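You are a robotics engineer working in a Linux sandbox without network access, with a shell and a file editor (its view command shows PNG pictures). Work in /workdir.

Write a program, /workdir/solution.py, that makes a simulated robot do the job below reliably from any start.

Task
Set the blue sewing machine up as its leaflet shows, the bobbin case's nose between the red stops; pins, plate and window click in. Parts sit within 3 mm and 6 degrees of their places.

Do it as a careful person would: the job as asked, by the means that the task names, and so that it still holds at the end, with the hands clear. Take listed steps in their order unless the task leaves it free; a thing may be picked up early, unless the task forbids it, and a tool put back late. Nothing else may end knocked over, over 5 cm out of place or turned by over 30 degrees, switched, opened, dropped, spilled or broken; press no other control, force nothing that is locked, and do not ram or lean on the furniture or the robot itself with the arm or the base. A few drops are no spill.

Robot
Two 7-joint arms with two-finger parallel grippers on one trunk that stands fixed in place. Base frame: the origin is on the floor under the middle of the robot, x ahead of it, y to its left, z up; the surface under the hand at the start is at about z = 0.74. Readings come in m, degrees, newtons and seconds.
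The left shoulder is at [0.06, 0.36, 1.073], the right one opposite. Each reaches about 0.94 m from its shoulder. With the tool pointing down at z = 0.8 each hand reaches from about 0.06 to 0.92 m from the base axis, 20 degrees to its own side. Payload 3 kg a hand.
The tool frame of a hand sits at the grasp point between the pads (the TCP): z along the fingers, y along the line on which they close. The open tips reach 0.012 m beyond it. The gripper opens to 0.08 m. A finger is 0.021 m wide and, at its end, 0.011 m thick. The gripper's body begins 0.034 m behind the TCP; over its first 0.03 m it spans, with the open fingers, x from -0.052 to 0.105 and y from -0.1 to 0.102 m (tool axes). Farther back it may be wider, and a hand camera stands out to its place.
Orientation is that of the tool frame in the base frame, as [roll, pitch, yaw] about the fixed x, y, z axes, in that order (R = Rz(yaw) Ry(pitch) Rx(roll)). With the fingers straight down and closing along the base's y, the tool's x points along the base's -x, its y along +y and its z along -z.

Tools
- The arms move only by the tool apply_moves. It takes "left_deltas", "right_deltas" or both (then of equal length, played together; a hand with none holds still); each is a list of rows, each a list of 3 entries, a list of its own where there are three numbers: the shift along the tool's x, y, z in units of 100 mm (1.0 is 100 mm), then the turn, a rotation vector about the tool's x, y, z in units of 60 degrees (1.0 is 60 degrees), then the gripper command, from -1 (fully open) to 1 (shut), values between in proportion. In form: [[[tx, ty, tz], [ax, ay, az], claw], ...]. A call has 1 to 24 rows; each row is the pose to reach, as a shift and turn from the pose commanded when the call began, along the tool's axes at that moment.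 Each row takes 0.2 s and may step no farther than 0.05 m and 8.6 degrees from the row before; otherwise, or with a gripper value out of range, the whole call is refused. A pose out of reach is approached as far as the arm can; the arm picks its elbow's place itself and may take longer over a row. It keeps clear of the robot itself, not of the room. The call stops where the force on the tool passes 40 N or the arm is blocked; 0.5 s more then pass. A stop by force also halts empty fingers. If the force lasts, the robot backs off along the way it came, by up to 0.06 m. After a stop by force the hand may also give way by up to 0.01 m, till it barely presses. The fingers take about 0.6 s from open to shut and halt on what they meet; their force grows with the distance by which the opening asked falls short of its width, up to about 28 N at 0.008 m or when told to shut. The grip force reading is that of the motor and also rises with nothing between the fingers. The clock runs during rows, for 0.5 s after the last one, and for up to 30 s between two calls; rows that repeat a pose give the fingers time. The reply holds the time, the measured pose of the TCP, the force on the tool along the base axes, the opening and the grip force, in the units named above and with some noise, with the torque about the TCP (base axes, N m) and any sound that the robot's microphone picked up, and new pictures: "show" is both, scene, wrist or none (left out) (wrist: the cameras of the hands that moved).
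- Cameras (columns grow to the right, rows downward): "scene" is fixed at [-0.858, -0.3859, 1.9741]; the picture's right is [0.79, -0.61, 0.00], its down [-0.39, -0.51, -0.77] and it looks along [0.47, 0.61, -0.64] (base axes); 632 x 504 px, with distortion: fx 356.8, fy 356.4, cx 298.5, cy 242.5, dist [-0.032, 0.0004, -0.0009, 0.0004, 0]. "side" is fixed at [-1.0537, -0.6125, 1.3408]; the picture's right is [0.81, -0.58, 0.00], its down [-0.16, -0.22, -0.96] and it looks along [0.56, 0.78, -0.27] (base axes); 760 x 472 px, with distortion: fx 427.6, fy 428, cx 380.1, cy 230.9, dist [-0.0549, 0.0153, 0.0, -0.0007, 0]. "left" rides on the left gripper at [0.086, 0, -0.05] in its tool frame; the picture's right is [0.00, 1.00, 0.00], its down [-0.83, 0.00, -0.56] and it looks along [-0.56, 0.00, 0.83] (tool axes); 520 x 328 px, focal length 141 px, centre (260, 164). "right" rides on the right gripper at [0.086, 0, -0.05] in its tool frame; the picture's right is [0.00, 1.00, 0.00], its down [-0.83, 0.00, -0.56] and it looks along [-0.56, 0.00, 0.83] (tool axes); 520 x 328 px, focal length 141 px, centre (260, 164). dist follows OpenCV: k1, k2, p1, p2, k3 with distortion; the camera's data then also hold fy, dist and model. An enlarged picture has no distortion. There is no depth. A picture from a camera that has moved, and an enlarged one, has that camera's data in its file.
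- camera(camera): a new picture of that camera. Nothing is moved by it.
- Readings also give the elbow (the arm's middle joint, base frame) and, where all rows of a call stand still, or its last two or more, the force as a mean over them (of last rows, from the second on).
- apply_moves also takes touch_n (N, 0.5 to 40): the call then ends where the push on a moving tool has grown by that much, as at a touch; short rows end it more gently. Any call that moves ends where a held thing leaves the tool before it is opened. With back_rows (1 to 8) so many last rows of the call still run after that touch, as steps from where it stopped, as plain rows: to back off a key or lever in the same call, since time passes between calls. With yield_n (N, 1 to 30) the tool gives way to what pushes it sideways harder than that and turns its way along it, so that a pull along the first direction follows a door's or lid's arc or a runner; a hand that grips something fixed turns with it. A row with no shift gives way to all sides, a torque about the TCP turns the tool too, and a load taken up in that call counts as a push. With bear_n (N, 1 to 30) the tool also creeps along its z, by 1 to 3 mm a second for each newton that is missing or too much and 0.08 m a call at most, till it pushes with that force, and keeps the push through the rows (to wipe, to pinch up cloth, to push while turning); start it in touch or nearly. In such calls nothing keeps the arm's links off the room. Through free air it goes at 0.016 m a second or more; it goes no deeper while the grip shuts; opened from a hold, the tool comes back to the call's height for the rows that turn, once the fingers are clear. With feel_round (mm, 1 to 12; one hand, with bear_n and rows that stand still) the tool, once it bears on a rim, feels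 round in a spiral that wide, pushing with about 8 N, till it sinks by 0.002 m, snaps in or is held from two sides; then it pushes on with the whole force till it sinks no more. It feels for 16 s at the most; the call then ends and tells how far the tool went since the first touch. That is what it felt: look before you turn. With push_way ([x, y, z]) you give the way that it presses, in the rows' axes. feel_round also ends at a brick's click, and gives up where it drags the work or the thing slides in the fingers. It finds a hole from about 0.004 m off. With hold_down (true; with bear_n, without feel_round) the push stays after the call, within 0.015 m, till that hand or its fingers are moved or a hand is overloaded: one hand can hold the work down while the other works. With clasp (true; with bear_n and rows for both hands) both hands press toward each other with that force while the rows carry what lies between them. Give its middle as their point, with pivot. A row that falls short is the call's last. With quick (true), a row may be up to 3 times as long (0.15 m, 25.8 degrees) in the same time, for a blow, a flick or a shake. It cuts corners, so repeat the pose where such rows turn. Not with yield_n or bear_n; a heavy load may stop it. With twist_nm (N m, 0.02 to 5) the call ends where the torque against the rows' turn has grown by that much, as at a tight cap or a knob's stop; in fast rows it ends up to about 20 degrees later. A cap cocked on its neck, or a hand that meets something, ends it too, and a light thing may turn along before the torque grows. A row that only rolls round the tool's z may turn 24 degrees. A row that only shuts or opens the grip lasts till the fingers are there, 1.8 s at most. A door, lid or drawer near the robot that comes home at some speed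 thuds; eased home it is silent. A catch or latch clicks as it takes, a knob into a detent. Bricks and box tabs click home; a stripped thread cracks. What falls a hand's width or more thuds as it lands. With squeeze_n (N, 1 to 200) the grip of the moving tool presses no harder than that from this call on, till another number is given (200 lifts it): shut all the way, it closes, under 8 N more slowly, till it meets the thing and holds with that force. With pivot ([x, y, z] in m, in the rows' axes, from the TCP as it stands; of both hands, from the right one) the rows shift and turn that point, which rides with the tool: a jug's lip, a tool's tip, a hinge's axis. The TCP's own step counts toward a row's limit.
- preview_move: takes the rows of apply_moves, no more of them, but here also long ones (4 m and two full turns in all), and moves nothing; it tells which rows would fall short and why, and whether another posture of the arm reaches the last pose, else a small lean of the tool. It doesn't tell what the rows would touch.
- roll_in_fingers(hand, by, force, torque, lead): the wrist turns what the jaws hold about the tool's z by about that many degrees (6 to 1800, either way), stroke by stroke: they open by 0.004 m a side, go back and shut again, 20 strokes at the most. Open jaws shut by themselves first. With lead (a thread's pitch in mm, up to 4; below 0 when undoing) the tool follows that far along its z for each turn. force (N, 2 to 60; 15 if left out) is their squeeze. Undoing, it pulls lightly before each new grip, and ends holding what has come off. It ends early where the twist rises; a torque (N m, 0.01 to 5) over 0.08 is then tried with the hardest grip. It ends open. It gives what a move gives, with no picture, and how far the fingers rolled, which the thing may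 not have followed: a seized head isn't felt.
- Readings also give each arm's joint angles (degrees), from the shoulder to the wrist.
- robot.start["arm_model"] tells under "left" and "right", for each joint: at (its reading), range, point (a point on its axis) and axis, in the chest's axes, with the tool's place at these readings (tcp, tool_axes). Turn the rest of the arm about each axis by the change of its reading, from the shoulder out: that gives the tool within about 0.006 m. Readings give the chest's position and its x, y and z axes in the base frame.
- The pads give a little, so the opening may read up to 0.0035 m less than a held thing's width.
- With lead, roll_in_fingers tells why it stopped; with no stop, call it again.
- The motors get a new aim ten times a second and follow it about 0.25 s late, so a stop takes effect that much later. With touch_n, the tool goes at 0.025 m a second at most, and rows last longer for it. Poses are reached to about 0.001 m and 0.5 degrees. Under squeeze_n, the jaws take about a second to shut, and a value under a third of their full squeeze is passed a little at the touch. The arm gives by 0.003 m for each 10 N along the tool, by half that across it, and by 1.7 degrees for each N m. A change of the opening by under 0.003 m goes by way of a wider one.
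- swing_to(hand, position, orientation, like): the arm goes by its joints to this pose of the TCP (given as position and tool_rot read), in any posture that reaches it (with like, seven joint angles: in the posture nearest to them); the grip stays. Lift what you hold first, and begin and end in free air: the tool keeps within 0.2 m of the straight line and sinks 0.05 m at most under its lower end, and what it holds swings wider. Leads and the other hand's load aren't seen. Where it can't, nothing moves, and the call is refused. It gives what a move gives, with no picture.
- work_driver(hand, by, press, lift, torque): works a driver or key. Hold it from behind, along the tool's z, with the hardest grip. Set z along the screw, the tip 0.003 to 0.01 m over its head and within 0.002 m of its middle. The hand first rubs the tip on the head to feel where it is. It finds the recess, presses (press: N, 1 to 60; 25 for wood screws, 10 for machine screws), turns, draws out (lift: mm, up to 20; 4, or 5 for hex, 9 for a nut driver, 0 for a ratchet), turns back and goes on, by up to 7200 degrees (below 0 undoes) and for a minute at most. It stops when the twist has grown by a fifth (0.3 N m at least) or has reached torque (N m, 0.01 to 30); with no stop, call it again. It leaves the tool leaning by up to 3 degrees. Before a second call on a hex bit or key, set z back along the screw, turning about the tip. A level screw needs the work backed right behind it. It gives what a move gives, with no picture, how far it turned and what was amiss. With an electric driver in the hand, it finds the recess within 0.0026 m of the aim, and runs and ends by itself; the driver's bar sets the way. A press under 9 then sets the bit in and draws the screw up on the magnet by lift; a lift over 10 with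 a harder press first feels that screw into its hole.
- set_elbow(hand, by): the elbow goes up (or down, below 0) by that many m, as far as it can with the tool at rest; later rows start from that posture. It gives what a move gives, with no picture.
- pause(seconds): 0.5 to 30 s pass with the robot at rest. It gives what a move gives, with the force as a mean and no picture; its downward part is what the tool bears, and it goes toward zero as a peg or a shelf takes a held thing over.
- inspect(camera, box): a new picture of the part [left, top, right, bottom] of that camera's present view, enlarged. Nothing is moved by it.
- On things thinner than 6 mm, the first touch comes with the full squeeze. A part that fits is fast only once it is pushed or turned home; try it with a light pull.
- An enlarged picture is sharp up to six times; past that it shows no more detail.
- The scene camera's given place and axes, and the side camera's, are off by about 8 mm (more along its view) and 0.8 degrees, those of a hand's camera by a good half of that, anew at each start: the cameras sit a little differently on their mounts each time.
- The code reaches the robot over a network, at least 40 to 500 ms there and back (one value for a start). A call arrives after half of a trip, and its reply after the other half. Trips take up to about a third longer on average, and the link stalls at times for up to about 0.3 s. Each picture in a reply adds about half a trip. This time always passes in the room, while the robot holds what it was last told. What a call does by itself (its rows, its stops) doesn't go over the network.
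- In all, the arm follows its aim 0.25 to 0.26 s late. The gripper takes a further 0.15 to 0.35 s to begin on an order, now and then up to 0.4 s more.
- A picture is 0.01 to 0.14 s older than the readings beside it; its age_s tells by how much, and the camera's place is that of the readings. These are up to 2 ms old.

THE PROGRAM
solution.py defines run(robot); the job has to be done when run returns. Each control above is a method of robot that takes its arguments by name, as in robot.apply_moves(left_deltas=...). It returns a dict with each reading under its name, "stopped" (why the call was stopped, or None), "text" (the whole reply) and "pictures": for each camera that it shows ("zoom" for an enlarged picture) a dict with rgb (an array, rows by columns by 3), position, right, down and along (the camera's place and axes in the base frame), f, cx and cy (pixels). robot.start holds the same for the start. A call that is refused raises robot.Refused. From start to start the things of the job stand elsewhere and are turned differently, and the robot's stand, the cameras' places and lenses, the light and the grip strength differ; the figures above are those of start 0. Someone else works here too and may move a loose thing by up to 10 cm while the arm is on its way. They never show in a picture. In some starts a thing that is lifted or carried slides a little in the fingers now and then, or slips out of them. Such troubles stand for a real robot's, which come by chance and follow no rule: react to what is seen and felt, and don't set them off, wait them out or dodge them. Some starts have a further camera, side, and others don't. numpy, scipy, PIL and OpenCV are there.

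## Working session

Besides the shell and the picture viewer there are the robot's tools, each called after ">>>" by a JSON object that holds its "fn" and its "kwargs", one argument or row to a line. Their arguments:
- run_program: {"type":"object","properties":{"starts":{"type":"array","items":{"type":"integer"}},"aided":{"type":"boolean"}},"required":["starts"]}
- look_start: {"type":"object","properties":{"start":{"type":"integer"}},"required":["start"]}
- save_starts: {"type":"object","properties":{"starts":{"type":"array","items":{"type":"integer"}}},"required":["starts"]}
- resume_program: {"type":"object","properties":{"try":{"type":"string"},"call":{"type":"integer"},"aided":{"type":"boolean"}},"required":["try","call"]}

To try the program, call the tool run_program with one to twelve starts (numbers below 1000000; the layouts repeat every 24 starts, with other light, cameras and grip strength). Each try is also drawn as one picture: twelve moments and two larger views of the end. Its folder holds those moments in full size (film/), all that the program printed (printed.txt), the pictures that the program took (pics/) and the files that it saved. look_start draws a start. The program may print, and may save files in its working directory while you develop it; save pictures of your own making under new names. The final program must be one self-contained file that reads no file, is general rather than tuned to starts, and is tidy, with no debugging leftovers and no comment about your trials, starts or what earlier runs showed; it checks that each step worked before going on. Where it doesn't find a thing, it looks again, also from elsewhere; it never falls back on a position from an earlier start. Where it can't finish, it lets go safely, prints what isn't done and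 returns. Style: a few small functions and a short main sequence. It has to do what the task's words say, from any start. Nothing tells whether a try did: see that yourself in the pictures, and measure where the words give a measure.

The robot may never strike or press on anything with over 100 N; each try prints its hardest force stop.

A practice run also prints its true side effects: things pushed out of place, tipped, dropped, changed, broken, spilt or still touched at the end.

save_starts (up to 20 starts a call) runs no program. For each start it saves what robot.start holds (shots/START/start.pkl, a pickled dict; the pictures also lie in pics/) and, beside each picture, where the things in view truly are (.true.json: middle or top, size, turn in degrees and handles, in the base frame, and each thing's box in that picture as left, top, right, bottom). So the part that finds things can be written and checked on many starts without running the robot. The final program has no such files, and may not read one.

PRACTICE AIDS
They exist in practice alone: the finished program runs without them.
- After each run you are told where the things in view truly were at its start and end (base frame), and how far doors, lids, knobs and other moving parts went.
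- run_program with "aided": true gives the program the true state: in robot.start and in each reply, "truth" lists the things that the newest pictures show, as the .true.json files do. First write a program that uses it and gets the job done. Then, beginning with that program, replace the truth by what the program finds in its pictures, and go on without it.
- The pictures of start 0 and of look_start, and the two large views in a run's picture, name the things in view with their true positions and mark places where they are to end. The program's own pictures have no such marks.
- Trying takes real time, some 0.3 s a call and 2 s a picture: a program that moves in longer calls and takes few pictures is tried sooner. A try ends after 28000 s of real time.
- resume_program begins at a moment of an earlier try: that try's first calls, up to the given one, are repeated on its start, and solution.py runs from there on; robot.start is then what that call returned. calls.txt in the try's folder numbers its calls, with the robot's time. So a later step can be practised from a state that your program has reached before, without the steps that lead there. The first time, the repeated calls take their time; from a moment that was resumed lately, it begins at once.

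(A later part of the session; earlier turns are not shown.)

```bash
cd /workdir && cat src/c_vision.py src/d_arm.py
```

```text
# ---------------------------------------------------------------- vision

CAMERA = frame((86, 0, -50), 90, 0, -34.25)     # in the tool's axes


class View:
    """A picture from a hand at that pose. mount is the camera's shift and turn from its stated place."""

    def __init__(self, picture, hand, mount):
        self.hand = hand
        self.focal, self.middle = picture["f"], np.array([picture["cx"], picture["cy"]]) - 0.5
        self.rgb = cv2.GaussianBlur(picture["rgb"].astype(np.float32), (0, 0), 0.8)
        self.size = np.array(self.rgb.shape[1::-1])
        self.remount(mount)

    def remount(self, mount):
        self.pose = self.hand @ CAMERA @ moved(np.eye(4), mount[:3], mount[3:])
        self.eye = self.pose[:3, 3]

    def project(self, points):
        seen = (points - self.eye) @ self.pose[:3, :3]
        return self.middle + self.focal * seen[..., :2] / np.maximum(seen[..., 2:], 1)

    def scale(self, point):
        """Pixels per mm at a point."""
        return self.focal / max((point - self.eye) @ self.pose[:3, 2], 20)

    def inside(self, pixels):
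        return ((pixels > 2) & (pixels < self.size - 3)).all(-1)

    def read(self, image, points, shifts):
        """The image's value at each of the points after each of the shifts; zero outside the picture."""
        start, shifts = np.float32((points - self.eye) @ self.pose[:3, :3]), np.float32(shifts @ self.pose[:3, :3])
        zoom = self.focal / np.maximum(start[:, 2] + shifts[:, 2:], 1)
        column, row = (np.clip((start[:, k] + shifts[:, k, None]) * zoom + float(self.middle[k] + 1.5),
                               0, int(self.size[k] + 1)).astype(np.int32) for k in (0, 1))
        return np.pad(image, 1)[row, column]

    def patch(self, pose, xs, ys, z):
        """The logarithms of red, green and blue on a level grid in the pose's axes."""
        pixels = self.project(at(pose, [[(x, y, z) for y in ys] for x in xs]))
        return self.shades(pixels)

    def shades(self, pixels):
        rows_columns = [pixels[..., 1], pixels[..., 0]]
        return np.log([12 + map_coordinates(self.rgb[..., k], rows_columns, order=1, mode="nearest") for k in range(3)])

    def normals(self, points, directions):
        along = unit(self.project(points + 0.1 * directions) - self.project(points))
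        return along[..., ::-1] * (1, -1)

    @cached_property
    def colours(self):
        """Masks of the pixels of each colour, taking the greyest part of the picture for white balance."""
        logs = np.log(self.rgb + 6)
        sample = logs[::4, ::4].reshape(-1, 3)
        grey = sample[(np.ptp(sample, axis=1) < 0.25) & (sample[:, 1] > 3.7)]
        r, g, b = np.moveaxis(logs - (np.median(grey, 0) if len(grey) > 50 else 4.7), -1, 0)
        plain = (abs(r - g) < 0.2) & (abs(b - g) < 0.2)
        return {"red": r - g > 0.6, "teal": g - r > 0.2, "yellow": g - b > 0.6, "blue": b - r > 0.17,
                "wood": (r - g > 0.15) & (r - g < 0.6) & (g - b > 0.2), "dark": (g < -0.35) & (r - g < 0.4),
                "grey": plain & (g > -0.75), "light": plain & (g > -0.25)}

    def grain(self, blur):
        """Direction of the edges as a complex image of doubled angles, near 1 in size on any clear edge."""
        logs = cv2.GaussianBlur(np.log(self.rgb + 12), (0, 0), 0.6 * blur)
        slope = ((cv2.Sobel(logs, -1, 1, 0) + 1j * cv2.Sobel(logs, -1, 0, 1)) ** 2).sum(2)
        return slope / (abs(slope) + 12 * np.median(abs(slope)) + 1e-6)

    def edges_near(self, points, directions, reach):
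        """The strongest edge within reach of each point: its pixel, its normal and whether there is one."""
        pixels, normals = self.project(points), self.normals(points, directions)
        span = max(2.0, reach * self.scale(points.mean(0)))
        steps = np.arange(-span - 1, span + 1.01, 0.5)
        across = pixels[:, None] + steps[:, None] * normals[:, None]
        strip = across + np.multiply.outer((-1.5, 0, 1.5), normals[:, None, ::-1] * (1, -1))
        shades = self.shades(strip).mean(1)
        slope = norm(shades[..., 2:] - shades[..., :-2], axis=0)
        peak = np.clip(slope.argmax(1), 1, slope.shape[1] - 2)
        before, top, after = (slope[np.arange(len(points)), peak + k] for k in (-1, 0, 1))
        offset = steps[peak + 1] + 0.25 * np.clip((before - after) / (before - 2 * top + after - 1e-9), -2, 2)
        found = (top > 0.03) & (top >= before) & (top >= after) & self.inside(pixels)
        return pixels + offset[:, None] * normals, normals, found


def unhidden(points, eye, things):
    """Which of the points no thing hides from the eye."""
    rays = points[:, None] + np.geomspace(1.5, 200, 30)[:, None] * unit(eye - points)[:, None]
    rays = np.where((norm(rays - points[:, None], axis=2) < norm(eye - points, axis=1)[:, None])[..., None], rays, eye)
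    return np.all([thing.distance(rays).min(1) > -0.4 for thing in things], axis=0)


def outline(view, shape, pose, others=()):
    """The edges of a shape at that pose that the view shows, in the shape's own axes."""
    x, y, z = at(inv(pose), view.eye)
    edges = list(shape.edges)
    for (r0, z0, r1, z1), side in product(shape.flanks, (-1, 1)):
        angle = np.arctan2(y, x) + side * np.arccos(min(1, r0 / np.hypot(x, y)))
        out = np.array([np.cos(angle), np.sin(angle)])
        length = (z1 - z0) * max(0, np.hypot(x, y) - r0) / norm((x, y, z - (z0 + z1) / 2))
        edges.append(line((*r0 * out, z0), (*r1 * out, z1), int(min(length / 1.2, 30))))
    edges = np.vstack(edges)
    return edges[unhidden(at(pose, edges[:, :3]), view.eye, [Thing("", shape, pose), *others])]


def search(view, shape, centre, spans, yaws=(0,), step=1.5, count=3, others=(), axes=np.eye(4)):
    """The best few poses for the shape on a grid of shifts (spans, along the axes) and turns from centre."""
    grid = np.stack(np.meshgrid(*(np.arange(-(s // step), s // step + 1) * step for s in spans)), -1)
    grid = grid.reshape(-1, 3) @ axes[:3, :3].T
    grain = view.grain(max(1.0, 0.6 * step * view.scale(centre[:3, 3])))
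    masks = [(view.colours[name], points) for name, points in shape.colours_at(centre)]
    found = np.empty((0, 5))
    for yaw in yaws:
        pose, shifts, tint = shape.turned(centre, yaw), grid, np.ones(len(grid))
        for mask, points in masks:
            tint = tint * np.minimum(1, 3 * view.read(mask, at(pose, points), shifts).mean(1))
            shifts, tint = shifts[tint > 0.5], tint[tint > 0.5]
        if len(shifts):
            pose, shifts = moved(pose, np.median(shifts, 0)), shifts - np.median(shifts, 0)
            edges = outline(view, shape, pose, others)
            for some, keep in ((edges[::5], 3000), (edges, 300)) if len(edges) else ():
                points = at(pose, some[:, :3])
                normals = view.normals(points, some[:, 3:] @ pose[:3, :3].T) @ (1, -1j)
                score = (view.read(grain, points, shifts) @ normals ** 2).real * tint / len(some)
                best = np.argsort(-score)[:keep]
                shifts, tint, score = shifts[best], tint[best], score[best]
            if len(edges):
                found = np.r_[found, np.c_[score, shape.middle(pose) + shifts, np.full(len(score), yaw)]]
    poses = []
    while len(found) and len(poses) < count:
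        _, *place, yaw = found[found[:, 0].argmax()]
        poses.append(moved(shape.turned(centre, yaw), place - shape.middle(centre)))
        found = found[norm(found[:, 1:4] - place, axis=1) > 4 * step]
    return poses


def match(view, shape, pose, reach, others=()):
    """Ties the shape's outline to the picture's edges. Gives the misfit in mm as a function of the pose."""
    edges = outline(view, shape, pose, others)
    edges = edges[view.inside(view.project(at(pose, edges[:, :3])))]
    if len(edges) < 10:
        return lambda trial: np.full(10, 9.0)
    points = at(pose, edges[:, :3])
    pixels, normals, found = view.edges_near(points, edges[:, 3:] @ pose[:3, :3].T, reach)
    scale = view.scale(points.mean(0))
    return lambda trial: np.where(found, ((view.project(at(trial, edges[:, :3])) - pixels) * normals).sum(1) / scale, 9)


def refine(views, shape, pose, slack, others=(), reaches=(1.5, 0.8, 0.6), axes=None):
    """Fits the pose to the views. slack: how far it may be off along and about the axes (0: held)."""
    axes = frame(shape.middle(pose)) if axes is None else axes
    within = inv(axes) @ pose

    def varied(change):
        change = change * slack
        return axes @ moved(np.eye(4), change[:3], change[3:]) @ within

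    change = np.zeros(6)
    for reach in reaches:
        misfits = [match(view, shape, varied(change), reach, others) for view in views]
        change = least_squares(lambda c: np.concatenate([m(varied(c)) for m in misfits] + [0.3 * c]), change,
                               loss="cauchy", f_scale=0.2, max_nfev=25).x
    return varied(change)


def pointed(view, shape, pose, span):
    """The pose turned by up to span, to where the shape's pointer shows."""
    for span, step in ((span, 3), (3, 0.5)):
        turns = [pose @ frame(yaw=yaw) for yaw in np.arange(-span, span, step)]
        pose = max(turns, key=lambda turned: shape.pointer(view, turned))
    return pose


def align(view, shape, pose, others=(), reaches=(1.5, 0.8, 0.6)):
    """Fits the place and turn of a thing that rests on something level."""
    has_turn = is_lying(pose) or shape.period > 0 and not shape.pointer
    pose = refine([view], shape, pose, (3, 3, 0, 0, 0, 5 * has_turn), others, reaches)
    return pointed(view, shape, pose, shape.period / 2) if shape.pointer else pose


def agreement(view, shape, pose, others=()):
    """How well the picture's edges run along the shape's outline, from 0 to 1."""
    edges = outline(view, shape, pose, others)
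    points = at(pose, edges[:, :3])
    normals = view.normals(points, edges[:, 3:] @ pose[:3, :3].T) @ (1, -1j)
    grain = view.grain(max(1.0, 0.4 * view.scale(pose[:3, 3])))
    return (view.read(grain, points, np.zeros((1, 3)))[0] @ normals ** 2).real / max(len(edges), 15)


def fit_mount(views, shape, pose, span):
    """The camera mount and the shape's pose (known within span) that best explain all views, and how many do."""
    matches = []
    for view in views:
        for guess in search(view, shape, pose, (span, span, 0), (-2, -1, 0, 1, 2) if shape.period else (0,), count=1):
            guess = refine([view], shape, guess, (9, 9, 9, 0, 0, 3))
            if agreement(view, shape, guess) > 0.65:
                matches.append((view, match(view, shape, guess, 0.6)))

    def misfit(x):
        for view in views:
            view.remount(x[:6])
        return np.concatenate([m(moved(pose, (*x[6:8], 0), (0, 0, x[8]))) for _, m in matches]
                              + [x[:6] / (8, 8, 8, 1, 1, 1)])

    x = np.zeros(9)
    for scale in (2, 0.2):
        x = least_squares(misfit, x, loss="cauchy", f_scale=scale).x
    print("  mount", len(matches), "of", len(views), np.median(abs(misfit(x))))
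    return x[:6], moved(pose, (*x[6:8], 0), (0, 0, x[8])), len(matches)


# ---------------------------------------------------------------- an arm

BODY_POINTS = skin(BODY)
REACH = 712                                         # from the shoulder to the wrist


class Arm:
    def __init__(self, robot, side, things):
        self.robot, self.side, self.things = robot, side, things
        self.sign = 1 if side == "left" else -1
        self.shoulder = 1000 * np.add(robot.start["arm_model"][side]["point"][0], robot.start["chest position"])
        self.focal, self.mount = robot.start["pictures"][side]["f"], np.zeros(6)
        self.held, self.grip = None, None           # the thing in the fingers and its pose in the tool's axes
        self.other, self.clicks = None, 0
        self.note(robot.start)
        self.opening = 80

    def note(self, reply):
        roll, pitch, yaw = reply[self.side + "_tool_rot"]
        self.pose = frame(1000 * np.array(reply[self.side + "_position"]), yaw, pitch, roll)
        self.width, self.joints = 1000 * reply[self.side + "_gripper_width"], reply[self.side + "_joint angles"]
        if self.held:
            self.held.pose = self.pose @ self.grip

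    def rows(self, poses):
        rows, spin, claw = [], np.zeros(3), float(np.clip(1 - self.opening / 40, -1, 1))
        for step in inv(self.pose) @ np.array(poses):
            short = turn_vector(step)
            spin = min(short, short - 360 * unit(short), key=lambda way: norm(way - spin))
            rows.append([(step[:3, 3] / 100).tolist(), (spin / 60).tolist(), claw])
        return {self.side + "_deltas": rows}

    def play(self, poses, **options):
        """Runs through the poses. Gives why it stopped, or None."""
        for first in range(0, len(poses), 24):
            reply = self.robot.apply_moves(**self.rows(poses[first:first + 24]), show="none", **options)
            self.note(reply)
            self.clicks += reply["text"].count("snap") - reply["text"].count("pop")
            if self.held and "left the tool" in reply["text"]:
                name, self.held = self.held.name, None
                raise Trouble(f"the {name} slipped out of the fingers")
            if reply["stopped"] or "out of reach" in reply["text"] and norm((self.pose - poses[first:first + 24][-1])[:3, 3]) > 3:
                return reply["stopped"] or "out of reach"

    def split(self, pose):
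        """An orientation as the lean of the fingers and a yaw within the range of the last joint."""
        axis = np.cross((0, 0, -1), pose[:3, 2])
        lean = unit(axis) * np.degrees(np.arccos(np.clip(-pose[2, 2], -1, 1)))
        least = -225 if self.sign > 0 else -135
        return np.r_[lean, (heading(moved(pose, 0, -lean) @ tool(0)) - least) % 360 + least]

    def between(self, waypoints, step=35, angle=7.5):
        """Poses along straight lines through the waypoints, without the first."""
        poses = []
        for start, end in zip(waypoints, waypoints[1:]):
            a, b = np.r_[start[:3, 3], self.split(start)], np.r_[end[:3, 3], self.split(end)]
            count = int(max(norm((b - a)[:3]) / step, 1.1 * norm((b - a)[3:]) / angle)) + 1
            poses += [moved(tool(x[:3], x[6]), 0, x[3:6]) for x in np.linspace(a, b, count + 1)[1:]]
        return poses

    def go(self, *waypoints, step=35):
        poses = self.between([self.pose, *waypoints], step)
        stopped = self.play(poses + poses[-1:])
        if stopped:
            raise Trouble(f"the {self.side} hand was stopped: {stopped}")

    def settle(self, goal, within=0.35, tries=4):
        """Comes to the goal closely: a dying wiggle frees the joints from their friction."""
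        for _ in range(tries):
            if norm((self.pose - goal)[:3, 3]) < within:
                return
            sizes = np.linspace(1, 0, 9) * (-1) ** np.arange(9)
            self.play([moved(goal, s * np.array([1.3, 1.3, 0.6]), s * np.full(3, 0.4)) for s in sizes], touch_n=10)

    def touch(self, goal, force, step=1.0):
        """Moves slowly toward the goal. Tells whether it met that force on the way."""
        return self.play(self.between([self.pose, goal], step), touch_n=force) is not None

    def feel_round(self, width, force):
        """Bears down and feels round in a spiral until the held thing sinks."""
        self.play([self.pose] * 3, bear_n=force, feel_round=width, push_way=(-self.pose[2, :3]).tolist())

    def set_opening(self, opening):
        self.opening = opening
        return self.play([self.pose] * 2)

    def wrist(self, pose):
        hub = at(pose, (0, 0, -207))
        back = self.shoulder - hub
        return hub, hub + 88 * unit(back - pose[:3, 2] * (back @ pose[:3, 2]))

    def spare_reach(self, pose):
        """How far the arm is from being stretched, or from the end of its wrist's joints."""
        wrist = self.wrist(pose)[1] - self.shoulder
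        length, level = norm(wrist), norm(wrist[:2])
        if length > REACH:
            return REACH - length
        slope = np.degrees(np.arctan2(-wrist[2], level) + np.arccos((length ** 2 + 47600) / (786 * length))) + 12
        forward = np.degrees(np.arctan2(pose[:2, 2] @ wrist[:2] / level, -pose[2, 2]))
        spin = self.sign * (self.split(pose)[3] - np.degrees(np.arctan2(wrist[1], wrist[0])))
        return min(REACH - length, 3 * (120 - slope - forward), 2 * (108 - spin), 2 * (spin + 198))

    def clearance(self, pose, opening=None, ignore=(), load=None):
        """The least distance of hand, forearm and load (a thing and its grip) from everything else."""
        held, grip = load or (self.held, self.grip)
        tips = fingers(self.width if opening is None else opening)
        points = at(pose, np.vstack([BODY_POINTS, tips] + ([at(grip, held.shape.points)] if held else [])))
        hub, wrist = self.wrist(pose)
        joints = [hub, wrist] + [wrist + d * unit(self.shoulder - wrist + (0, 0, 120)) for d in (40, 80, 120, 160)]
        least = points[:len(BODY_POINTS), 2].min() - TABLE
        points, radii = np.vstack([points, joints]), np.r_[np.zeros(len(points)), np.full(len(joints), 54)]
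        for thing in self.things:
            if thing.pose is not None and thing is not held and thing not in ignore:
                if thing.distance(pose[:3, 3]) < 330:
                    least = min(least, (thing.distance(points) - radii).min(),
                                distance(BODY, at(inv(pose) @ thing.pose, thing.shape.slender_points)).min(initial=99))
        return least

    def routes(self, goal):
        """Ways to the goal: straight, or across at some height, nearer to the robot at either end if need be."""
        def exits(pose, height):
            level = raised(pose, TABLE + height - pose[2, 3])
            yield from ([], [level])
            for back in np.outer((70, 110, 160), unit((self.shoulder - pose[:3, 3]) * (1, 1, 0))):
                yield from ([moved(pose, back), moved(level, back)], [moved(level, back)])

        return sorted(([*start, *end[::-1], goal] for height in (70, 100, 130, 170, 220, 300, 380, 440)
                       for start, end in product(exits(self.pose, height), exits(goal, height))), key=self.cost)

    def cost(self, route):
        """A route's length. With a load, it counts the more the higher it runs and the nearer to the table's edge."""
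        corners = np.array([pose[:3, 3] for pose in (self.pose, *route)])
        x, _, z = np.linspace(corners[:-1], corners[1:], 7).T
        danger = 0
        if self.held:
            danger = (z - TABLE) / 60 * (1 + (85 / np.maximum(x - self.things[0].pose[0, 3] - TABLE_EDGE, 10)) ** 2)
        return (norm(np.diff(corners, axis=0), axis=1)[:, None] * (1 + danger * np.ones(7))).mean(1).sum() + len(route)

    def clear_routes(self, goal):
        """The routes that keep their distance from everything, the generous ones first."""
        ends, gaps, verdicts = [(pose[:3, 3], self.clearance(pose)) for pose in (self.pose, goal)], {}, {}

        def has_room(pose, most, widening):
            if (key := pose.round(3).tobytes()) not in gaps:
                gaps[key] = self.clearance(pose) if self.spare_reach(pose) > -8 else -99
            return gaps[key] > min([most] + [gap - 2 + widening * norm(pose[:3, 3] - end) for end, gap in ends])

        def is_clear(start, end, margins):
            if (key := (start.tobytes(), end.tobytes(), margins)) not in verdicts:
                poses = self.between([start, end], 20, 12)
                verdicts[key] = all(has_room(pose, *margins) for pose in poses[::-4] + poses)
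            return verdicts[key]

        if ends[1][1] > 0 and self.spare_reach(goal) > -8:
            for margins, route in product(((20, 0.1), (8, 0), (2.5, 0)), self.routes(goal)):
                if all(is_clear(start, end, margins) for start, end in zip([self.pose] + route, route)):
                    yield route

    def paced(self, route):
        """Poses along the route, the closer together the nearer it comes to anything."""
        poses = [route[0]] + self.between([b for a, b in zip([0] + route, route) if abs(a - b).max() > 1e-6])
        gaps = [self.clearance(pose) for pose in poses]
        return [pose for i in range(len(poses) - 1) for pose in
                self.between(poses[i:i + 2], max(12, 1.5 * min(gaps[i:i + 2])))] or route[-1:]

    def travel(self, goal, then=(), untwist=True):
        """Goes to the goal by a clear way, if there is one and the arm can go on to the later poses."""
        route = None
        for route in islice(self.clear_routes(goal), 0, 17, 8):
            rows = self.between([self.pose, *route, *then], 400, 45)
            if "short" not in self.robot.preview_move(**self.rows(rows[:24]))["text"]:
                self.go(*self.paced([self.pose, *route]))
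                return True
        if route and untwist and self.is_twisted():
            self.park()
            return self.travel(goal, then, False)
        return False

    def reach(self, goal, then=(), untwist=True):
        if not self.travel(goal, then, untwist):
            raise Trouble(f"the {self.side} hand has no clear way to {goal[:3, 3].round()}")

    def is_twisted(self):
        return max(abs(self.joints[2]), abs(self.joints[4])) > 30

    def park(self):
        """Goes to the resting place, where the upper arm stands upright and can be turned back."""
        rest = tool((570, 430 * self.sign, TABLE + 400))
        if norm(self.pose - rest) > 10:
            self.travel(rest, untwist=False) or self.reach(moved(self.pose, (rest - self.pose)[:3, 3]), untwist=False)
        if self.is_twisted() or norm(self.pose - rest) > 10:
            self.note(self.robot.swing_to(hand=self.side, position=(rest[:3, 3] / 1000).tolist(),
                                          orientation=[180, 0, 180], like=[0, 0, 0, 115, 0, 65, 0]))

    def look(self, point, radius):
        """An enlarged picture of what lies within radius of the point."""
        x, y, depth = at(inv(self.pose @ CAMERA), point) - self.mount[:3]
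        scale = self.focal / max(depth, 20)
        middle, half = (260, 164) + scale * np.array([x, y]), max(scale * radius, 20)
        half = np.minimum(np.array([520 / 328, 1]) * half, (260, 164))
        middle = np.clip(middle, half, (520, 328) - half)
        window = [int(round(v)) for v in (*middle - half, *middle + half)]
        return View(self.robot.inspect(camera=self.side, box=window)["pictures"]["zoom"], self.pose, self.mount)


def viewpoint(point, away, yaw, tilt, lean):
    """The hand's pose from which its camera sees the point that far away and lean degrees off its axis."""
    pose = tool((0, 0, 0), yaw, tilt)
    return moved(pose, point - at(pose @ CAMERA @ frame(roll=-lean), (0, 0, away)))
```

```bash
cd /workdir && cat src/e_find.py
```

```text
# ---------------------------------------------------------------- finding things

PARTS = {"left felt": FELT, "right felt": FELT, "plate": PLATE, "cone": CONE, "attachment": ATTACHMENT,
         "pin block": PIN_BLOCK, "bobbin case": CASE, "spool": SPOOL, "window": WINDOW, "wound bobbin": WOUND_BOBBIN,
         "hook": HOOK, "bare bobbin": BARE_BOBBIN, "spool holder": HOLDER}     # the most striking first
LEVELS = (0, 8, TRAY_LEVEL, BASE_TOP, BED_TOP)      # above the table, where a stray part may lie
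# The middles of the pictures that cover the table, in the machine's axes.
LEFT_TILES = [(-75, 230), (95, 230), (95, 490), (-75, 490)]
FAR_TILES = [(-120, 60), (-20, 360), (190, 300), (0, 640)]
RIGHT_TILES = [(-120, -100), (-40, -300), (180, 60), (180, -160)]
# Viewpoints as (distance, yaw, tilt, lean).
HOLE_VIEWS = [(250, 0, -10, -15), (220, 50, -10, -25), (250, 80, 10, 0), (160, 20, 25, -30), (135, 10, 0, 12),
              (220, -40, 0, -5), (300, 0, 30, 0)]
FELT_VIEWS = [(330, 0, 20, 0), (260, -40, 0, -5), (280, -75, -10, -25), (170, -20, 0, -20), (300, 0, -20, 0),
              (250, 50, -10, -25), (280, 80, 10, 0), (170, 30, 10, -32)]


def find_machine(arm):
    """The machine's rough pose, from the hand's whole picture."""
    for shift in ((0, 0, 0), (-60, 0, 60), (0, 100, 0), (0, -200, 0)):
        arm.go(moved(arm.pose, shift))
        view = View(arm.robot.camera(camera=arm.side)["pictures"][arm.side], arm.pose, arm.mount)
        for pose in search(view, MACHINE, frame((700, -200, TABLE)), (200, 250, 0), range(-20, 21, 5), 5, 1):
            return refine([view], MACHINE, pose, (10, 10, 0, 0, 0, 5), reaches=(6, 4, 3))
    raise Trouble("the machine was not found")


def calibrate(arm, shape, pose, point, radius, viewpoints):
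    """Looks at a shape from many sides, to learn both its pose and the camera's mount."""
    target = at(pose, point)
    views = [arm.look(target, radius) for away, yaw, tilt, lean in viewpoints
             if arm.travel(viewpoint(target, away, yaw, tilt, lean))]
    for span in (22, 6):
        arm.mount, pose, count = fit_mount(views, shape, pose, span)
    print(arm.side, len(views), arm.mount.round(2), pose[:3, 3].round(2), round(heading(pose), 2))
    if count < 4:
        raise Trouble(f"the {arm.side} camera could not be measured")
    return pose


def overview(arm, point, radius, away=370):
    """A picture of what lies around the point, from as nearly above as the arm can get."""
    x, y, _ = point - arm.shoulder
    for tilt, lean in ((-10, -10), (0, -10), (-10, 10), (0, 0), (0, 10), (10, 0), (20, 0)):
        pose = viewpoint(point, away, np.degrees(np.arctan2(y, x)) / 2, tilt, lean)
        if arm.clearance(pose) > 15 and arm.travel(pose):
            return arm.look(point, radius)


def levels_at(place, thing, things):
    """The heights of the surfaces on which the thing could lie at that place."""
    return [TABLE] + [other.pose[2, 3] + solid[2] + solid[5] for other in things
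                      if other is not thing and other.pose is not None for solid in other.shape.solids
                      if distance([solid], np.r_[at(inv(other.pose), place)[:2], solid[2]]) < 1]


def rest(view, shape, pose, levels, others):
    """Tells the height of a thing by its size in the picture. If one of the levels is near, it rests on that."""
    pose = refine([view], shape, pose, (9, 9, 15, 0, 0, 0), others)
    ray, drop = shape.middle(pose) - view.eye, min(np.subtract(levels, shape.sole(pose)[2]), key=abs)
    return moved(pose, ray / ray[2] * drop) if abs(drop) < 5 else pose


def is_possible(place, thing, things, known):
    """Whether nothing else stands at that place and, if all around is known, something bears the thing there."""
    others = [other for other in things if other is not thing and other.pose is not None and other.shape is not UNKNOWN]
    gap = place[2] - max(levels_at(place, thing, others))
    return gap > -2 and (gap < 6 or not known) and all(
        norm((other.middle - place)[:2]) > 12 for other in others if other.shape.radius < 30)


def spot(sights, thing, things, levels, postures=(np.eye(4),)):
    """The pose of the thing at one of the levels near the point of one of the sights (a view and a point), or None."""
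    shape, best = thing.shape, (0.5, None)
    for (view, point), level, posture in product(sights, levels, postures):
        size, period = (shape.height / 2, 360) if is_lying(posture) else (shape.radius, shape.period or 1)
        step = 1.5 if size < 25 else 2.5
        yaws = np.arange(0, period, np.degrees(2 * step / max(size, 25)))
        for pose in search(view, shape, frame((*point[:2], TABLE + level)) @ posture, (160, 160, 0), yaws, step, 4):
            if is_possible(shape.sole(pose), thing, things, len(levels) > 1):
                pose = align(view, shape, pose, reaches=(1.3 * step, 1, 0.8))
                score = agreement(view, shape, refine([view], shape, pose, (3, 3, 5, 0, 0, 0), reaches=(1,)))
                best = max(best, (score, pose), key=lambda item: item[0])
    print("spot", thing.name, round(best[0], 2), None if best[1] is None else (best[1][:3, 3].round(), is_lying(best[1])))
    return best[1]


def survey(arm, tiles):
    """Pictures of the table beside the machine, each with the point in its middle."""
    points = [at(arm.things[0].pose, (x, y, 0)) for x, y in tiles]
    return [(view, point) for point in points if (view := overview(arm, point, 125))]


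def find_laid_out(arm, thing, sights):
    """The pose of a thing that is still as it was laid out. If the sights don't show it, adds some from elsewhere."""
    for tiles in ((), FAR_TILES, np.add(LEFT_TILES, (40, 60))):
        sights += survey(arm, tiles)
        if (pose := spot(sights, thing, arm.things, [thing.shape.level])) is not None:
            return pose
    raise Trouble(f"the {thing.name} was not found")


def find_parts(left, right):
    """Finds the machine and the parts, and learns the cameras' mounts. Gives the things by name."""
    things = left.things
    machine = Thing("machine", MACHINE, find_machine(right))
    unknown = Thing("unknown", UNKNOWN, machine.pose)
    things += [machine, Thing("leaflet", LEAFLET, machine.pose), unknown]
    left.park()
    machine.pose = calibrate(right, MACHINE_HOLES, machine.pose, (52, -20, MACHINE_TOP), 45, HOLE_VIEWS)
    right.park()
    sights = survey(left, LEFT_TILES)
    calibrate(left, FELT, find_laid_out(left, Thing("felt", FELT), sights), (0, 0, 4), 30, FELT_VIEWS)
    for view, _ in sights:
        view.remount(left.mount)
    for name, shape in PARTS.items():
        things.append(Thing(name, shape))
        things[-1].pose = find_laid_out(left, things[-1], sights)
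    things.remove(unknown)
    named = {thing.name: thing for thing in things}
    plate = named["plate"].pose
    side = np.sign(at(inv(plate), named["window"].middle)[1])
    things.append(Thing("tray", TRAY, plate @ frame(yaw=90 + 90 * side) @ frame((0, -90, -TRAY_LEVEL))))
    for name, y in (("left pin", 27.5), ("right pin", -27.5)):
        things.append(Thing(name, PIN, named["pin block"].pose @ frame((0, y, 6))))
    return {thing.name: thing for thing in things}


def measure(view, thing, things, guess, span=10, depth=14):
    """The thing's pose from a close view, if it is within span beside the guess and within depth above or below it."""
    shape, best = thing.shape, (0.55, None)
    others = [other for other in things
              if other.shape in (PIN, PIN_BLOCK) and other is not thing and other.pose is not None]
    yaws = range(-6, 7, 2) if is_lying(guess) else (-6, 0, 6) if shape.period else (0,)
    for reach in sorted({0, depth}):
        for pose in search(view, shape, guess, (span, span, reach), yaws, 1, 2, others):
            levels = [shape.sole(guess)[2], TABLE + TRAY_LEVEL] + levels_at(shape.sole(pose), thing, things)
            pose = align(view, shape, rest(view, shape, pose, levels, others) if reach else pose, others)
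            score = agreement(view, shape, pose, others) - 0.01 * min(abs(pose - guess)[2, 3], 8)
            best = max(best, (score, pose), key=lambda item: item[0])
    print("  measure", thing.name, *(["9 9 9 9"] if best[1] is None else [(best[1] - guess)[:3, 3], round(heading(inv(guess) @ best[1]), 1)]), round(best[0], 2))
    return best[1]


def find_near(arm, thing, place, postures):
    """Looks for the thing around the place, with the nearer hand that gets there."""
    point = np.r_[place[:2], TABLE]
    for looker in sorted((arm, arm.other), key=lambda a: norm(a.shoulder - point)):
        looker.other.park()
        if view := overview(looker, point, 115):
            return spot([(view, point)], thing, arm.things, LEVELS, postures)


def find_anywhere(arm, thing, last, postures):
    """Looks for the thing around the pose where it last was, and then all over the table."""
    pose = None if last is None else find_near(arm, thing, thing.shape.middle(last), postures)
    for looker, tiles in zip(sorted((arm, arm.other), key=lambda a: -a.sign), (LEFT_TILES + FAR_TILES, RIGHT_TILES)):
        for tile in tiles if pose is None else ():
            looker.other.park()
            if (pose := spot(survey(looker, [tile]), thing, arm.things, LEVELS, postures)) is not None:
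                break
    return pose


def find_in_block(arm, pin):
    """The pin's pose if it stands in its block."""
    block = next(thing for thing in arm.things if thing.shape is PIN_BLOCK)
    block.pose = find_anywhere(arm, block, block.pose, block.shape.postures)
    for y in (-27.5, 27.5) if block.pose is not None else ():
        pose = block.pose @ frame((0, y, 6))
        if view := overview(arm if arm.sign > 0 else arm.other, PIN.middle(pose), 60, 250):
            if (pose := measure(view, pin, arm.things, pose, 6, 0)) is not None:
                return pose


def find_again(arm, thing, seat):
    """Looks for a thing at its seat if it last was there, and otherwise wherever it may have got to."""
    shape, last, thing.pose = thing.shape, thing.pose, None
    was_at_seat = norm((last - seat)[:2, 3]) < 40
    if was_at_seat:
        if view := overview(arm, shape.middle(seat), max(shape.radius, shape.height / 2) + 25, 200 + shape.height / 2):
            thing.pose = measure(view, thing, arm.things, seat, 15, 0)
    if thing.pose is None and shape is PIN and last[2, 3] < TABLE + 25 and not is_lying(last):
        thing.pose = find_in_block(arm, thing)
    if thing.pose is None:
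        thing.pose = find_anywhere(arm, thing, last, shape.postures[shape is PIN:])
    if thing.pose is None and not was_at_seat:
        raise Trouble(f"the {thing.name} was not found")
    thing.pose = seat if thing.pose is None else thing.pose
```

```bash
cd /workdir && cat src/f_handle.py
```

```text
# ---------------------------------------------------------------- choosing a grip

def room(arm, hand, hold, thing, rise):
    """How well the arm can come down to that pose, with open fingers round the thing; under 0 if it can't."""
    reach = min(arm.spare_reach(hand), arm.spare_reach(raised(hand, rise)) + 3)
    gap = 12 if at(hand, fingers(hold.width + 2 * hold.gap))[:, 2].min() > TABLE else -1
    for up in (0, rise / 2, rise) if reach > 0 else ():
        gap = min(gap, arm.clearance(raised(hand, up), hold.width + 2 * hold.gap, [thing]))
        if gap < 0:
            return gap
    return gap * min(1, reach / 40)


def ways(arm, thing, pose, hold, rise=50):
    """The room for each usable way to hold the thing at that pose."""
    rooms = {way: room(arm, pose @ inv(hold.grip(*way)), hold, thing, rise) * (1 - hold.tilts.index(way[1]) / 20)
             for way in product(hold.yaws, hold.tilts, hold.offsets)}
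    return {way: value for way, value in rooms.items() if value > 0}


def pairs(here, there, shape):
    """Ways to take a thing here and to leave it there with one grip, the roomiest first."""
    found = [(a, b) for a, b in product(here, there) if a[1:] == b[1:] and (a[0] - b[0]) % (shape.period or 1) == 0]
    return sorted(found, key=lambda pair: 1 / here[pair[0]] + 1 / there[pair[1]])


def free_places(things, thing, posture=np.eye(4)):
    """Poses in which the thing can stand on the table for a while, the handiest first."""
    others = [other for other in things if other is not thing and other.pose is not None]
    for x, y in sorted(product(range(-150, 100, 40), range(-30, 500, 40)), key=lambda p: norm(np.subtract(p, (-70, 215)))):
        pose = things[0].pose @ frame((x, y, 0)) @ posture
        if min(other.distance(at(pose, thing.shape.points)).min() for other in others) > 20:
            yield pose


# ---------------------------------------------------------------- picking up

def look_at(arm, thing, span=10):
    """Notes the pose of a thing that the camera faces."""
    view = arm.look(thing.middle, max(thing.shape.radius, thing.shape.height / 2) + span)
    pose = measure(view, thing, arm.things, thing.pose, span, 0 if thing.shape is PIN else 14)
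    if pose is None:
        raise Trouble(f"the {thing.name} is not where it should be")
    thing.pose = pose


def lookout(hand, thing):
    """A pose, turned like that hand, from which the camera sees all of the thing from above."""
    camera = hand @ CAMERA
    away = max(150, 2.8 * thing.shape.radius) + thing.shape.height / 2
    return moved(hand, thing.middle - away * unit(camera[:3, 2] - (0, 0, 0.9)) - camera[:3, 3])


def close_on(arm, thing, hold, grip):
    if arm.set_opening(0):
        arm.set_opening(0)
    print("  width", arm.width)
    if abs(arm.width + 1 - hold.width) > 4:
        arm.set_opening(hold.width + 2 * hold.gap)
        raise Trouble(f"the fingers missed the {thing.name}")
    arm.held, arm.grip = thing, inv(arm.pose) @ thing.pose
    arm.grip[1, 3] = grip[1, 3]


def grasp(arm, thing, hold, grip):
    """Measures the thing's place, comes down on it, closes the fingers and lifts it."""
    look_at(arm, thing)
    hand = thing.pose @ inv(grip)
    arm.reach(raised(hand, at(thing.pose, thing.shape.points)[:, 2].max() - hand[2, 3] + 35))
    if arm.touch(hand, 4, 3) and (arm.pose - hand)[2, 3] > 2:
        raise Trouble(f"the fingers met something above the {thing.name}")
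    arm.settle(hand, 0.7, 1)
    close_on(arm, thing, hold, grip)
    arm.go(raised(arm.pose, 40))


def best_room(rooms, there, shape):
    return max((rooms[way] for way, _ in pairs(rooms, there, shape)), default=0)


def pick(arm, thing, hold, there):
    """Takes the thing in a way that suits one of the ways there. Tells whether the arm could get at it."""
    here, best = ways(arm, thing, thing.pose, hold), {}
    for way, later in pairs(here, there, thing.shape):
        best.setdefault(way, later)
    for way, later in islice(best.items(), 4):
        hand = thing.pose @ inv(hold.grip(*way))
        arm.other.park()
        arm.opening = hold.width + 2 * hold.gap
        if any(arm.travel(pose, [hand]) for pose in (lookout(hand, thing), raised(hand, thing.shape.height + 50))):
            print(" ", arm.side, "way", way, round(here[way], 1), later, round(there[later], 1))
            thing.pose = thing.pose @ frame(yaw=way[0] - later[0])
            grasp(arm, thing, hold, hold.grip(*later))
            return True
    return False


def relay(arm, thing, hold, there, least):
    """Lets the hand that has most room, and more than least, set the thing where the arm can grip it as it needs."""
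    loose = hold if thing.shape is FELT else replace(hold, tilts=(0, 15, -15, 27, -27, 40, -40, 50, -50))
    if 8 < thing.shape.height < 20 and thing.pose[2, 3] > TABLE + 30:
        loose = replace(loose, offsets=((0, 0, thing.shape.height - hold.height - 3.7),))
    if is_lying(thing.pose):
        loose = replace(hold, tilts=(-70, -78, 65), offsets=((3, 0, 0),))
    rooms = {helper: max(ways(helper, thing, thing.pose, loose).values(), default=0) for helper in (arm, arm.other)}
    helper = max(rooms, key=rooms.get)
    places = (place for place in free_places(arm.things, thing)
              if best_room(ways(arm, thing, place, hold), there, thing.shape) > 3)
    for place in islice(places, 4 * (rooms[helper] > least)):
        if pick(helper, thing, loose, ways(helper, thing, place, loose)):
            return put_down(helper, place)


def fetch(arm, thing, hold, there):
    """Gets the thing into the arm's hand, held in one of the ways there."""
    room = best_room(ways(arm, thing, thing.pose, hold), there, thing.shape)
    if room < 3:
        relay(arm, thing, hold, there, 2 * room)
    if not pick(arm, thing, hold, there):
        relay(arm, thing, hold, there, 0)
        if not pick(arm, thing, hold, there):
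            raise Trouble(f"neither hand can get at the {thing.name}")


def bearing(grip):
    """The heading of a tilted hand's fingers in the axes of the thing that it holds."""
    return np.degrees(np.arctan2(grip[2, 1], grip[2, 0]))


def hand_over(giver, hold, grip):
    """Passes the held round thing to the other hand, which faces the giver in the air in front of the robot."""
    thing, taker = giver.held, giver.other
    giver.grip = giver.grip @ frame(yaw=bearing(giver.grip) - bearing(grip) + 180)
    tilt = np.degrees(np.arccos(giver.grip[2, :3] @ grip[2, :3])) / 2
    meeting = tool(at(giver.things[0].pose, (-90, 260, 230)), -90 * taker.sign, tilt)
    giver.reach(meeting @ grip @ inv(giver.grip))
    check_grip(giver)
    taker.opening = hold.width + 20
    hand = thing.pose @ inv(grip)
    taker.reach(hand @ frame((0, 0, -90)))
    taker.go(hand @ frame((0, 0, -25)))
    taker.touch(hand, 4, 3)
    taker.settle(hand, 0.7, 1)
    close_on(taker, thing, hold, grip)
    giver.held = None
    giver.set_opening(hold.width + 20)
    giver.go(giver.pose @ frame((0, 0, -90)))
    giver.park()


# ---------------------------------------------------------------- putting down

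def check_grip(arm):
    """Looks at the thing in the fingers and notes how far it has slid and turned."""
    thing, shape, half = arm.held, arm.held.shape, arm.width / 2 + 0.5
    view = arm.look(thing.middle, max(24, shape.radius + 10, shape.height / 2 + 10))
    pads = [Thing("", Shape([box(-9, 9, half, half + 15, -34, 12), box(-9, 9, -half - 15, -half, -34, 12)]), arm.pose)]
    is_edge_on = shape.height < 20 and unit(at(inv(thing.pose), view.eye))[2] < 0.45
    best = thing.pose if is_edge_on else best_fit(view, shape, thing.pose, arm.pose, pads)
    if shape is CASE:
        best = pointed(view, shape, best, 40)
    print("  held", round(arm.width, 1), "agree", round(agreement(view, shape, thing.pose, pads), 2), round(agreement(view, shape, best, pads), 2), "shift 0", (best - thing.pose)[:3, 3], turn_vector(inv(thing.pose) @ best))
    thing.pose, arm.grip = best, inv(arm.pose) @ best


def best_fit(view, shape, pose, hand, others):
    """The pose into which a thing has slid between the fingers of that hand; the noted one unless the view is clear."""
    pivot = hand @ frame((0, 0, 9))
    unslid = refine([view], shape, pose, (0, 1, 0, 0, 0, 0), others, axes=pivot)
    starts = [unslid]
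    for pitch in (0, -10, 10):
        turned = pivot @ frame(pitch=pitch) @ inv(pivot) @ unslid
        starts += search(view, shape, turned, (6, 0, 6), step=0.75, count=1, others=others, axes=hand)

    def merit(fit):
        shift = norm(at(fit, shape.points) - at(unslid, shape.points), axis=1).mean()
        return agreement(view, shape, fit, others) - 0.02 * shift - 0.005 * norm(turn_vector(inv(pose) @ fit))

    best = max((refine([view], shape, start, (2, 0.3, 2, 0, 4, 0), others, axes=pivot) for start in starts), key=merit)
    return best if merit(best) > merit(unslid) + 0.04 else pose


def above(arm, seat):
    return (arm.held.pose - seat)[2, 3]


def lower(arm, seat, entry, leave, shy):
    """Brings the held thing to entry above its seat and shy short of it, then down to leave above it.

    If it catches on a rim, feels round for the way in."""
    arm.reach(raised(seat @ inv(arm.grip), entry + 18), [seat @ inv(arm.grip)])
    check_grip(arm)
    hand = seat @ inv(arm.grip)
    start = raised(seat @ frame((-shy, 0, 0)) @ inv(arm.grip), entry)
    if not arm.touch(start, 3, 4):
        arm.settle(start)
    for width in (3, 5, 8, None):
        if not arm.touch(raised(arm.pose, max(leave - 1 - above(arm, seat), -8)), 3) and above(arm, seat) > leave + 1:
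            arm.touch(raised(arm.pose, leave - 1 - above(arm, seat)), 4, 3)
        print("  lowered", (arm.pose - hand)[:3, 3])
        if above(arm, seat) < leave + 2:
            break
        if not width:
            raise Trouble(f"the {arm.held.name} does not go in")
        arm.feel_round(width, 8)
    centred = raised(hand, above(arm, seat) + 0.5)
    if norm((arm.pose - centred)[:2, 3]) > 1 and not arm.touch(centred, 3):
        arm.settle(centred, 0.5, 1)
        print("  lowered", (arm.pose - hand)[:3, 3])


def let_go(arm, pose, gap, rise):
    """Opens the fingers by gap a side and draws them up."""
    arm.set_opening(arm.width + 1 + 2 * gap)
    arm.held.pose, arm.held = pose, None
    arm.go(raised(arm.pose, max(rise, 25)), step=15)


def put_down(arm, place):
    shape = arm.held.shape
    arm.reach(raised(place @ inv(arm.grip), 25))
    check_grip(arm)
    hand = place @ inv(arm.grip)
    arm.touch(raised(hand, 4), 3, 4)
    arm.touch(raised(hand, -3), 2)
    print("  put down", (arm.pose - hand)[:3, 3])
    let_go(arm, place, 5, shape.height + 25)


@dataclass
class Press:
    """How the finger tips press on the middle of a part."""
    height: float                 # at which they come to rest above the part's seat
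    opening: float = 0
    tilt: float = 27
    yaw: float = 0
    sway: tuple = (2.5, 2.5, 0)   # along x, along y and about z, to rub the part in


def rub(arm, shift, sway):
    """Presses down and sways while it goes by the shift, so that a part under the tips finds its seat."""
    poses = []
    for angle in np.linspace(0, 4 * np.pi, 23):
        size = min(1, angle / 2, (4 * np.pi - angle) / 2)
        x, y, twist = size * np.multiply(sway, (np.cos(angle), np.sin(angle), np.sin(angle / 2)))
        poses.append(moved(arm.pose, shift * min(1, angle / 2) + (x, y, 0), (0, 0, twist)))
    arm.play(poses, bear_n=5, push_way=(-arm.pose[2, :3]).tolist())
    arm.go(raised(arm.pose, 5))


def press(arm, part, seat, how, clicks):
    """Presses on a part until it is down and there have been that many clicks; rubs it if it stands proud."""
    arm.opening, snaps = how.opening, arm.clicks < clicks
    tips = frame((-10.5 * min(how.tilt / 15, 1), 0, -12))
    hand, home = (tool(at(pose, (0, 0, how.height)), how.yaw, how.tilt) @ tips for pose in (part.pose, seat))
    arm.reach(raised(hand, 22))
    for rubs_left in (2, 1, 0):
        arm.touch(raised(hand, 7), 3, 4)
        arm.touch(raised(hand, -6), 12 if snaps else 3)
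        height = (arm.pose - home)[2, 3]
        print("  pressed", (arm.pose - home)[:3, 3], arm.clicks)
        is_home = arm.clicks >= clicks if snaps else -1.5 < height < 0.8
        if is_home or height < -4 or not rubs_left:
            break
        rub(arm, (home - hand)[:3, 3] * (1, 1, 0), how.sway)
        hand = home
    arm.go(raised(arm.pose, 22))
    if not is_home:
        raise Trouble(f"the {part.name} is not home")
```

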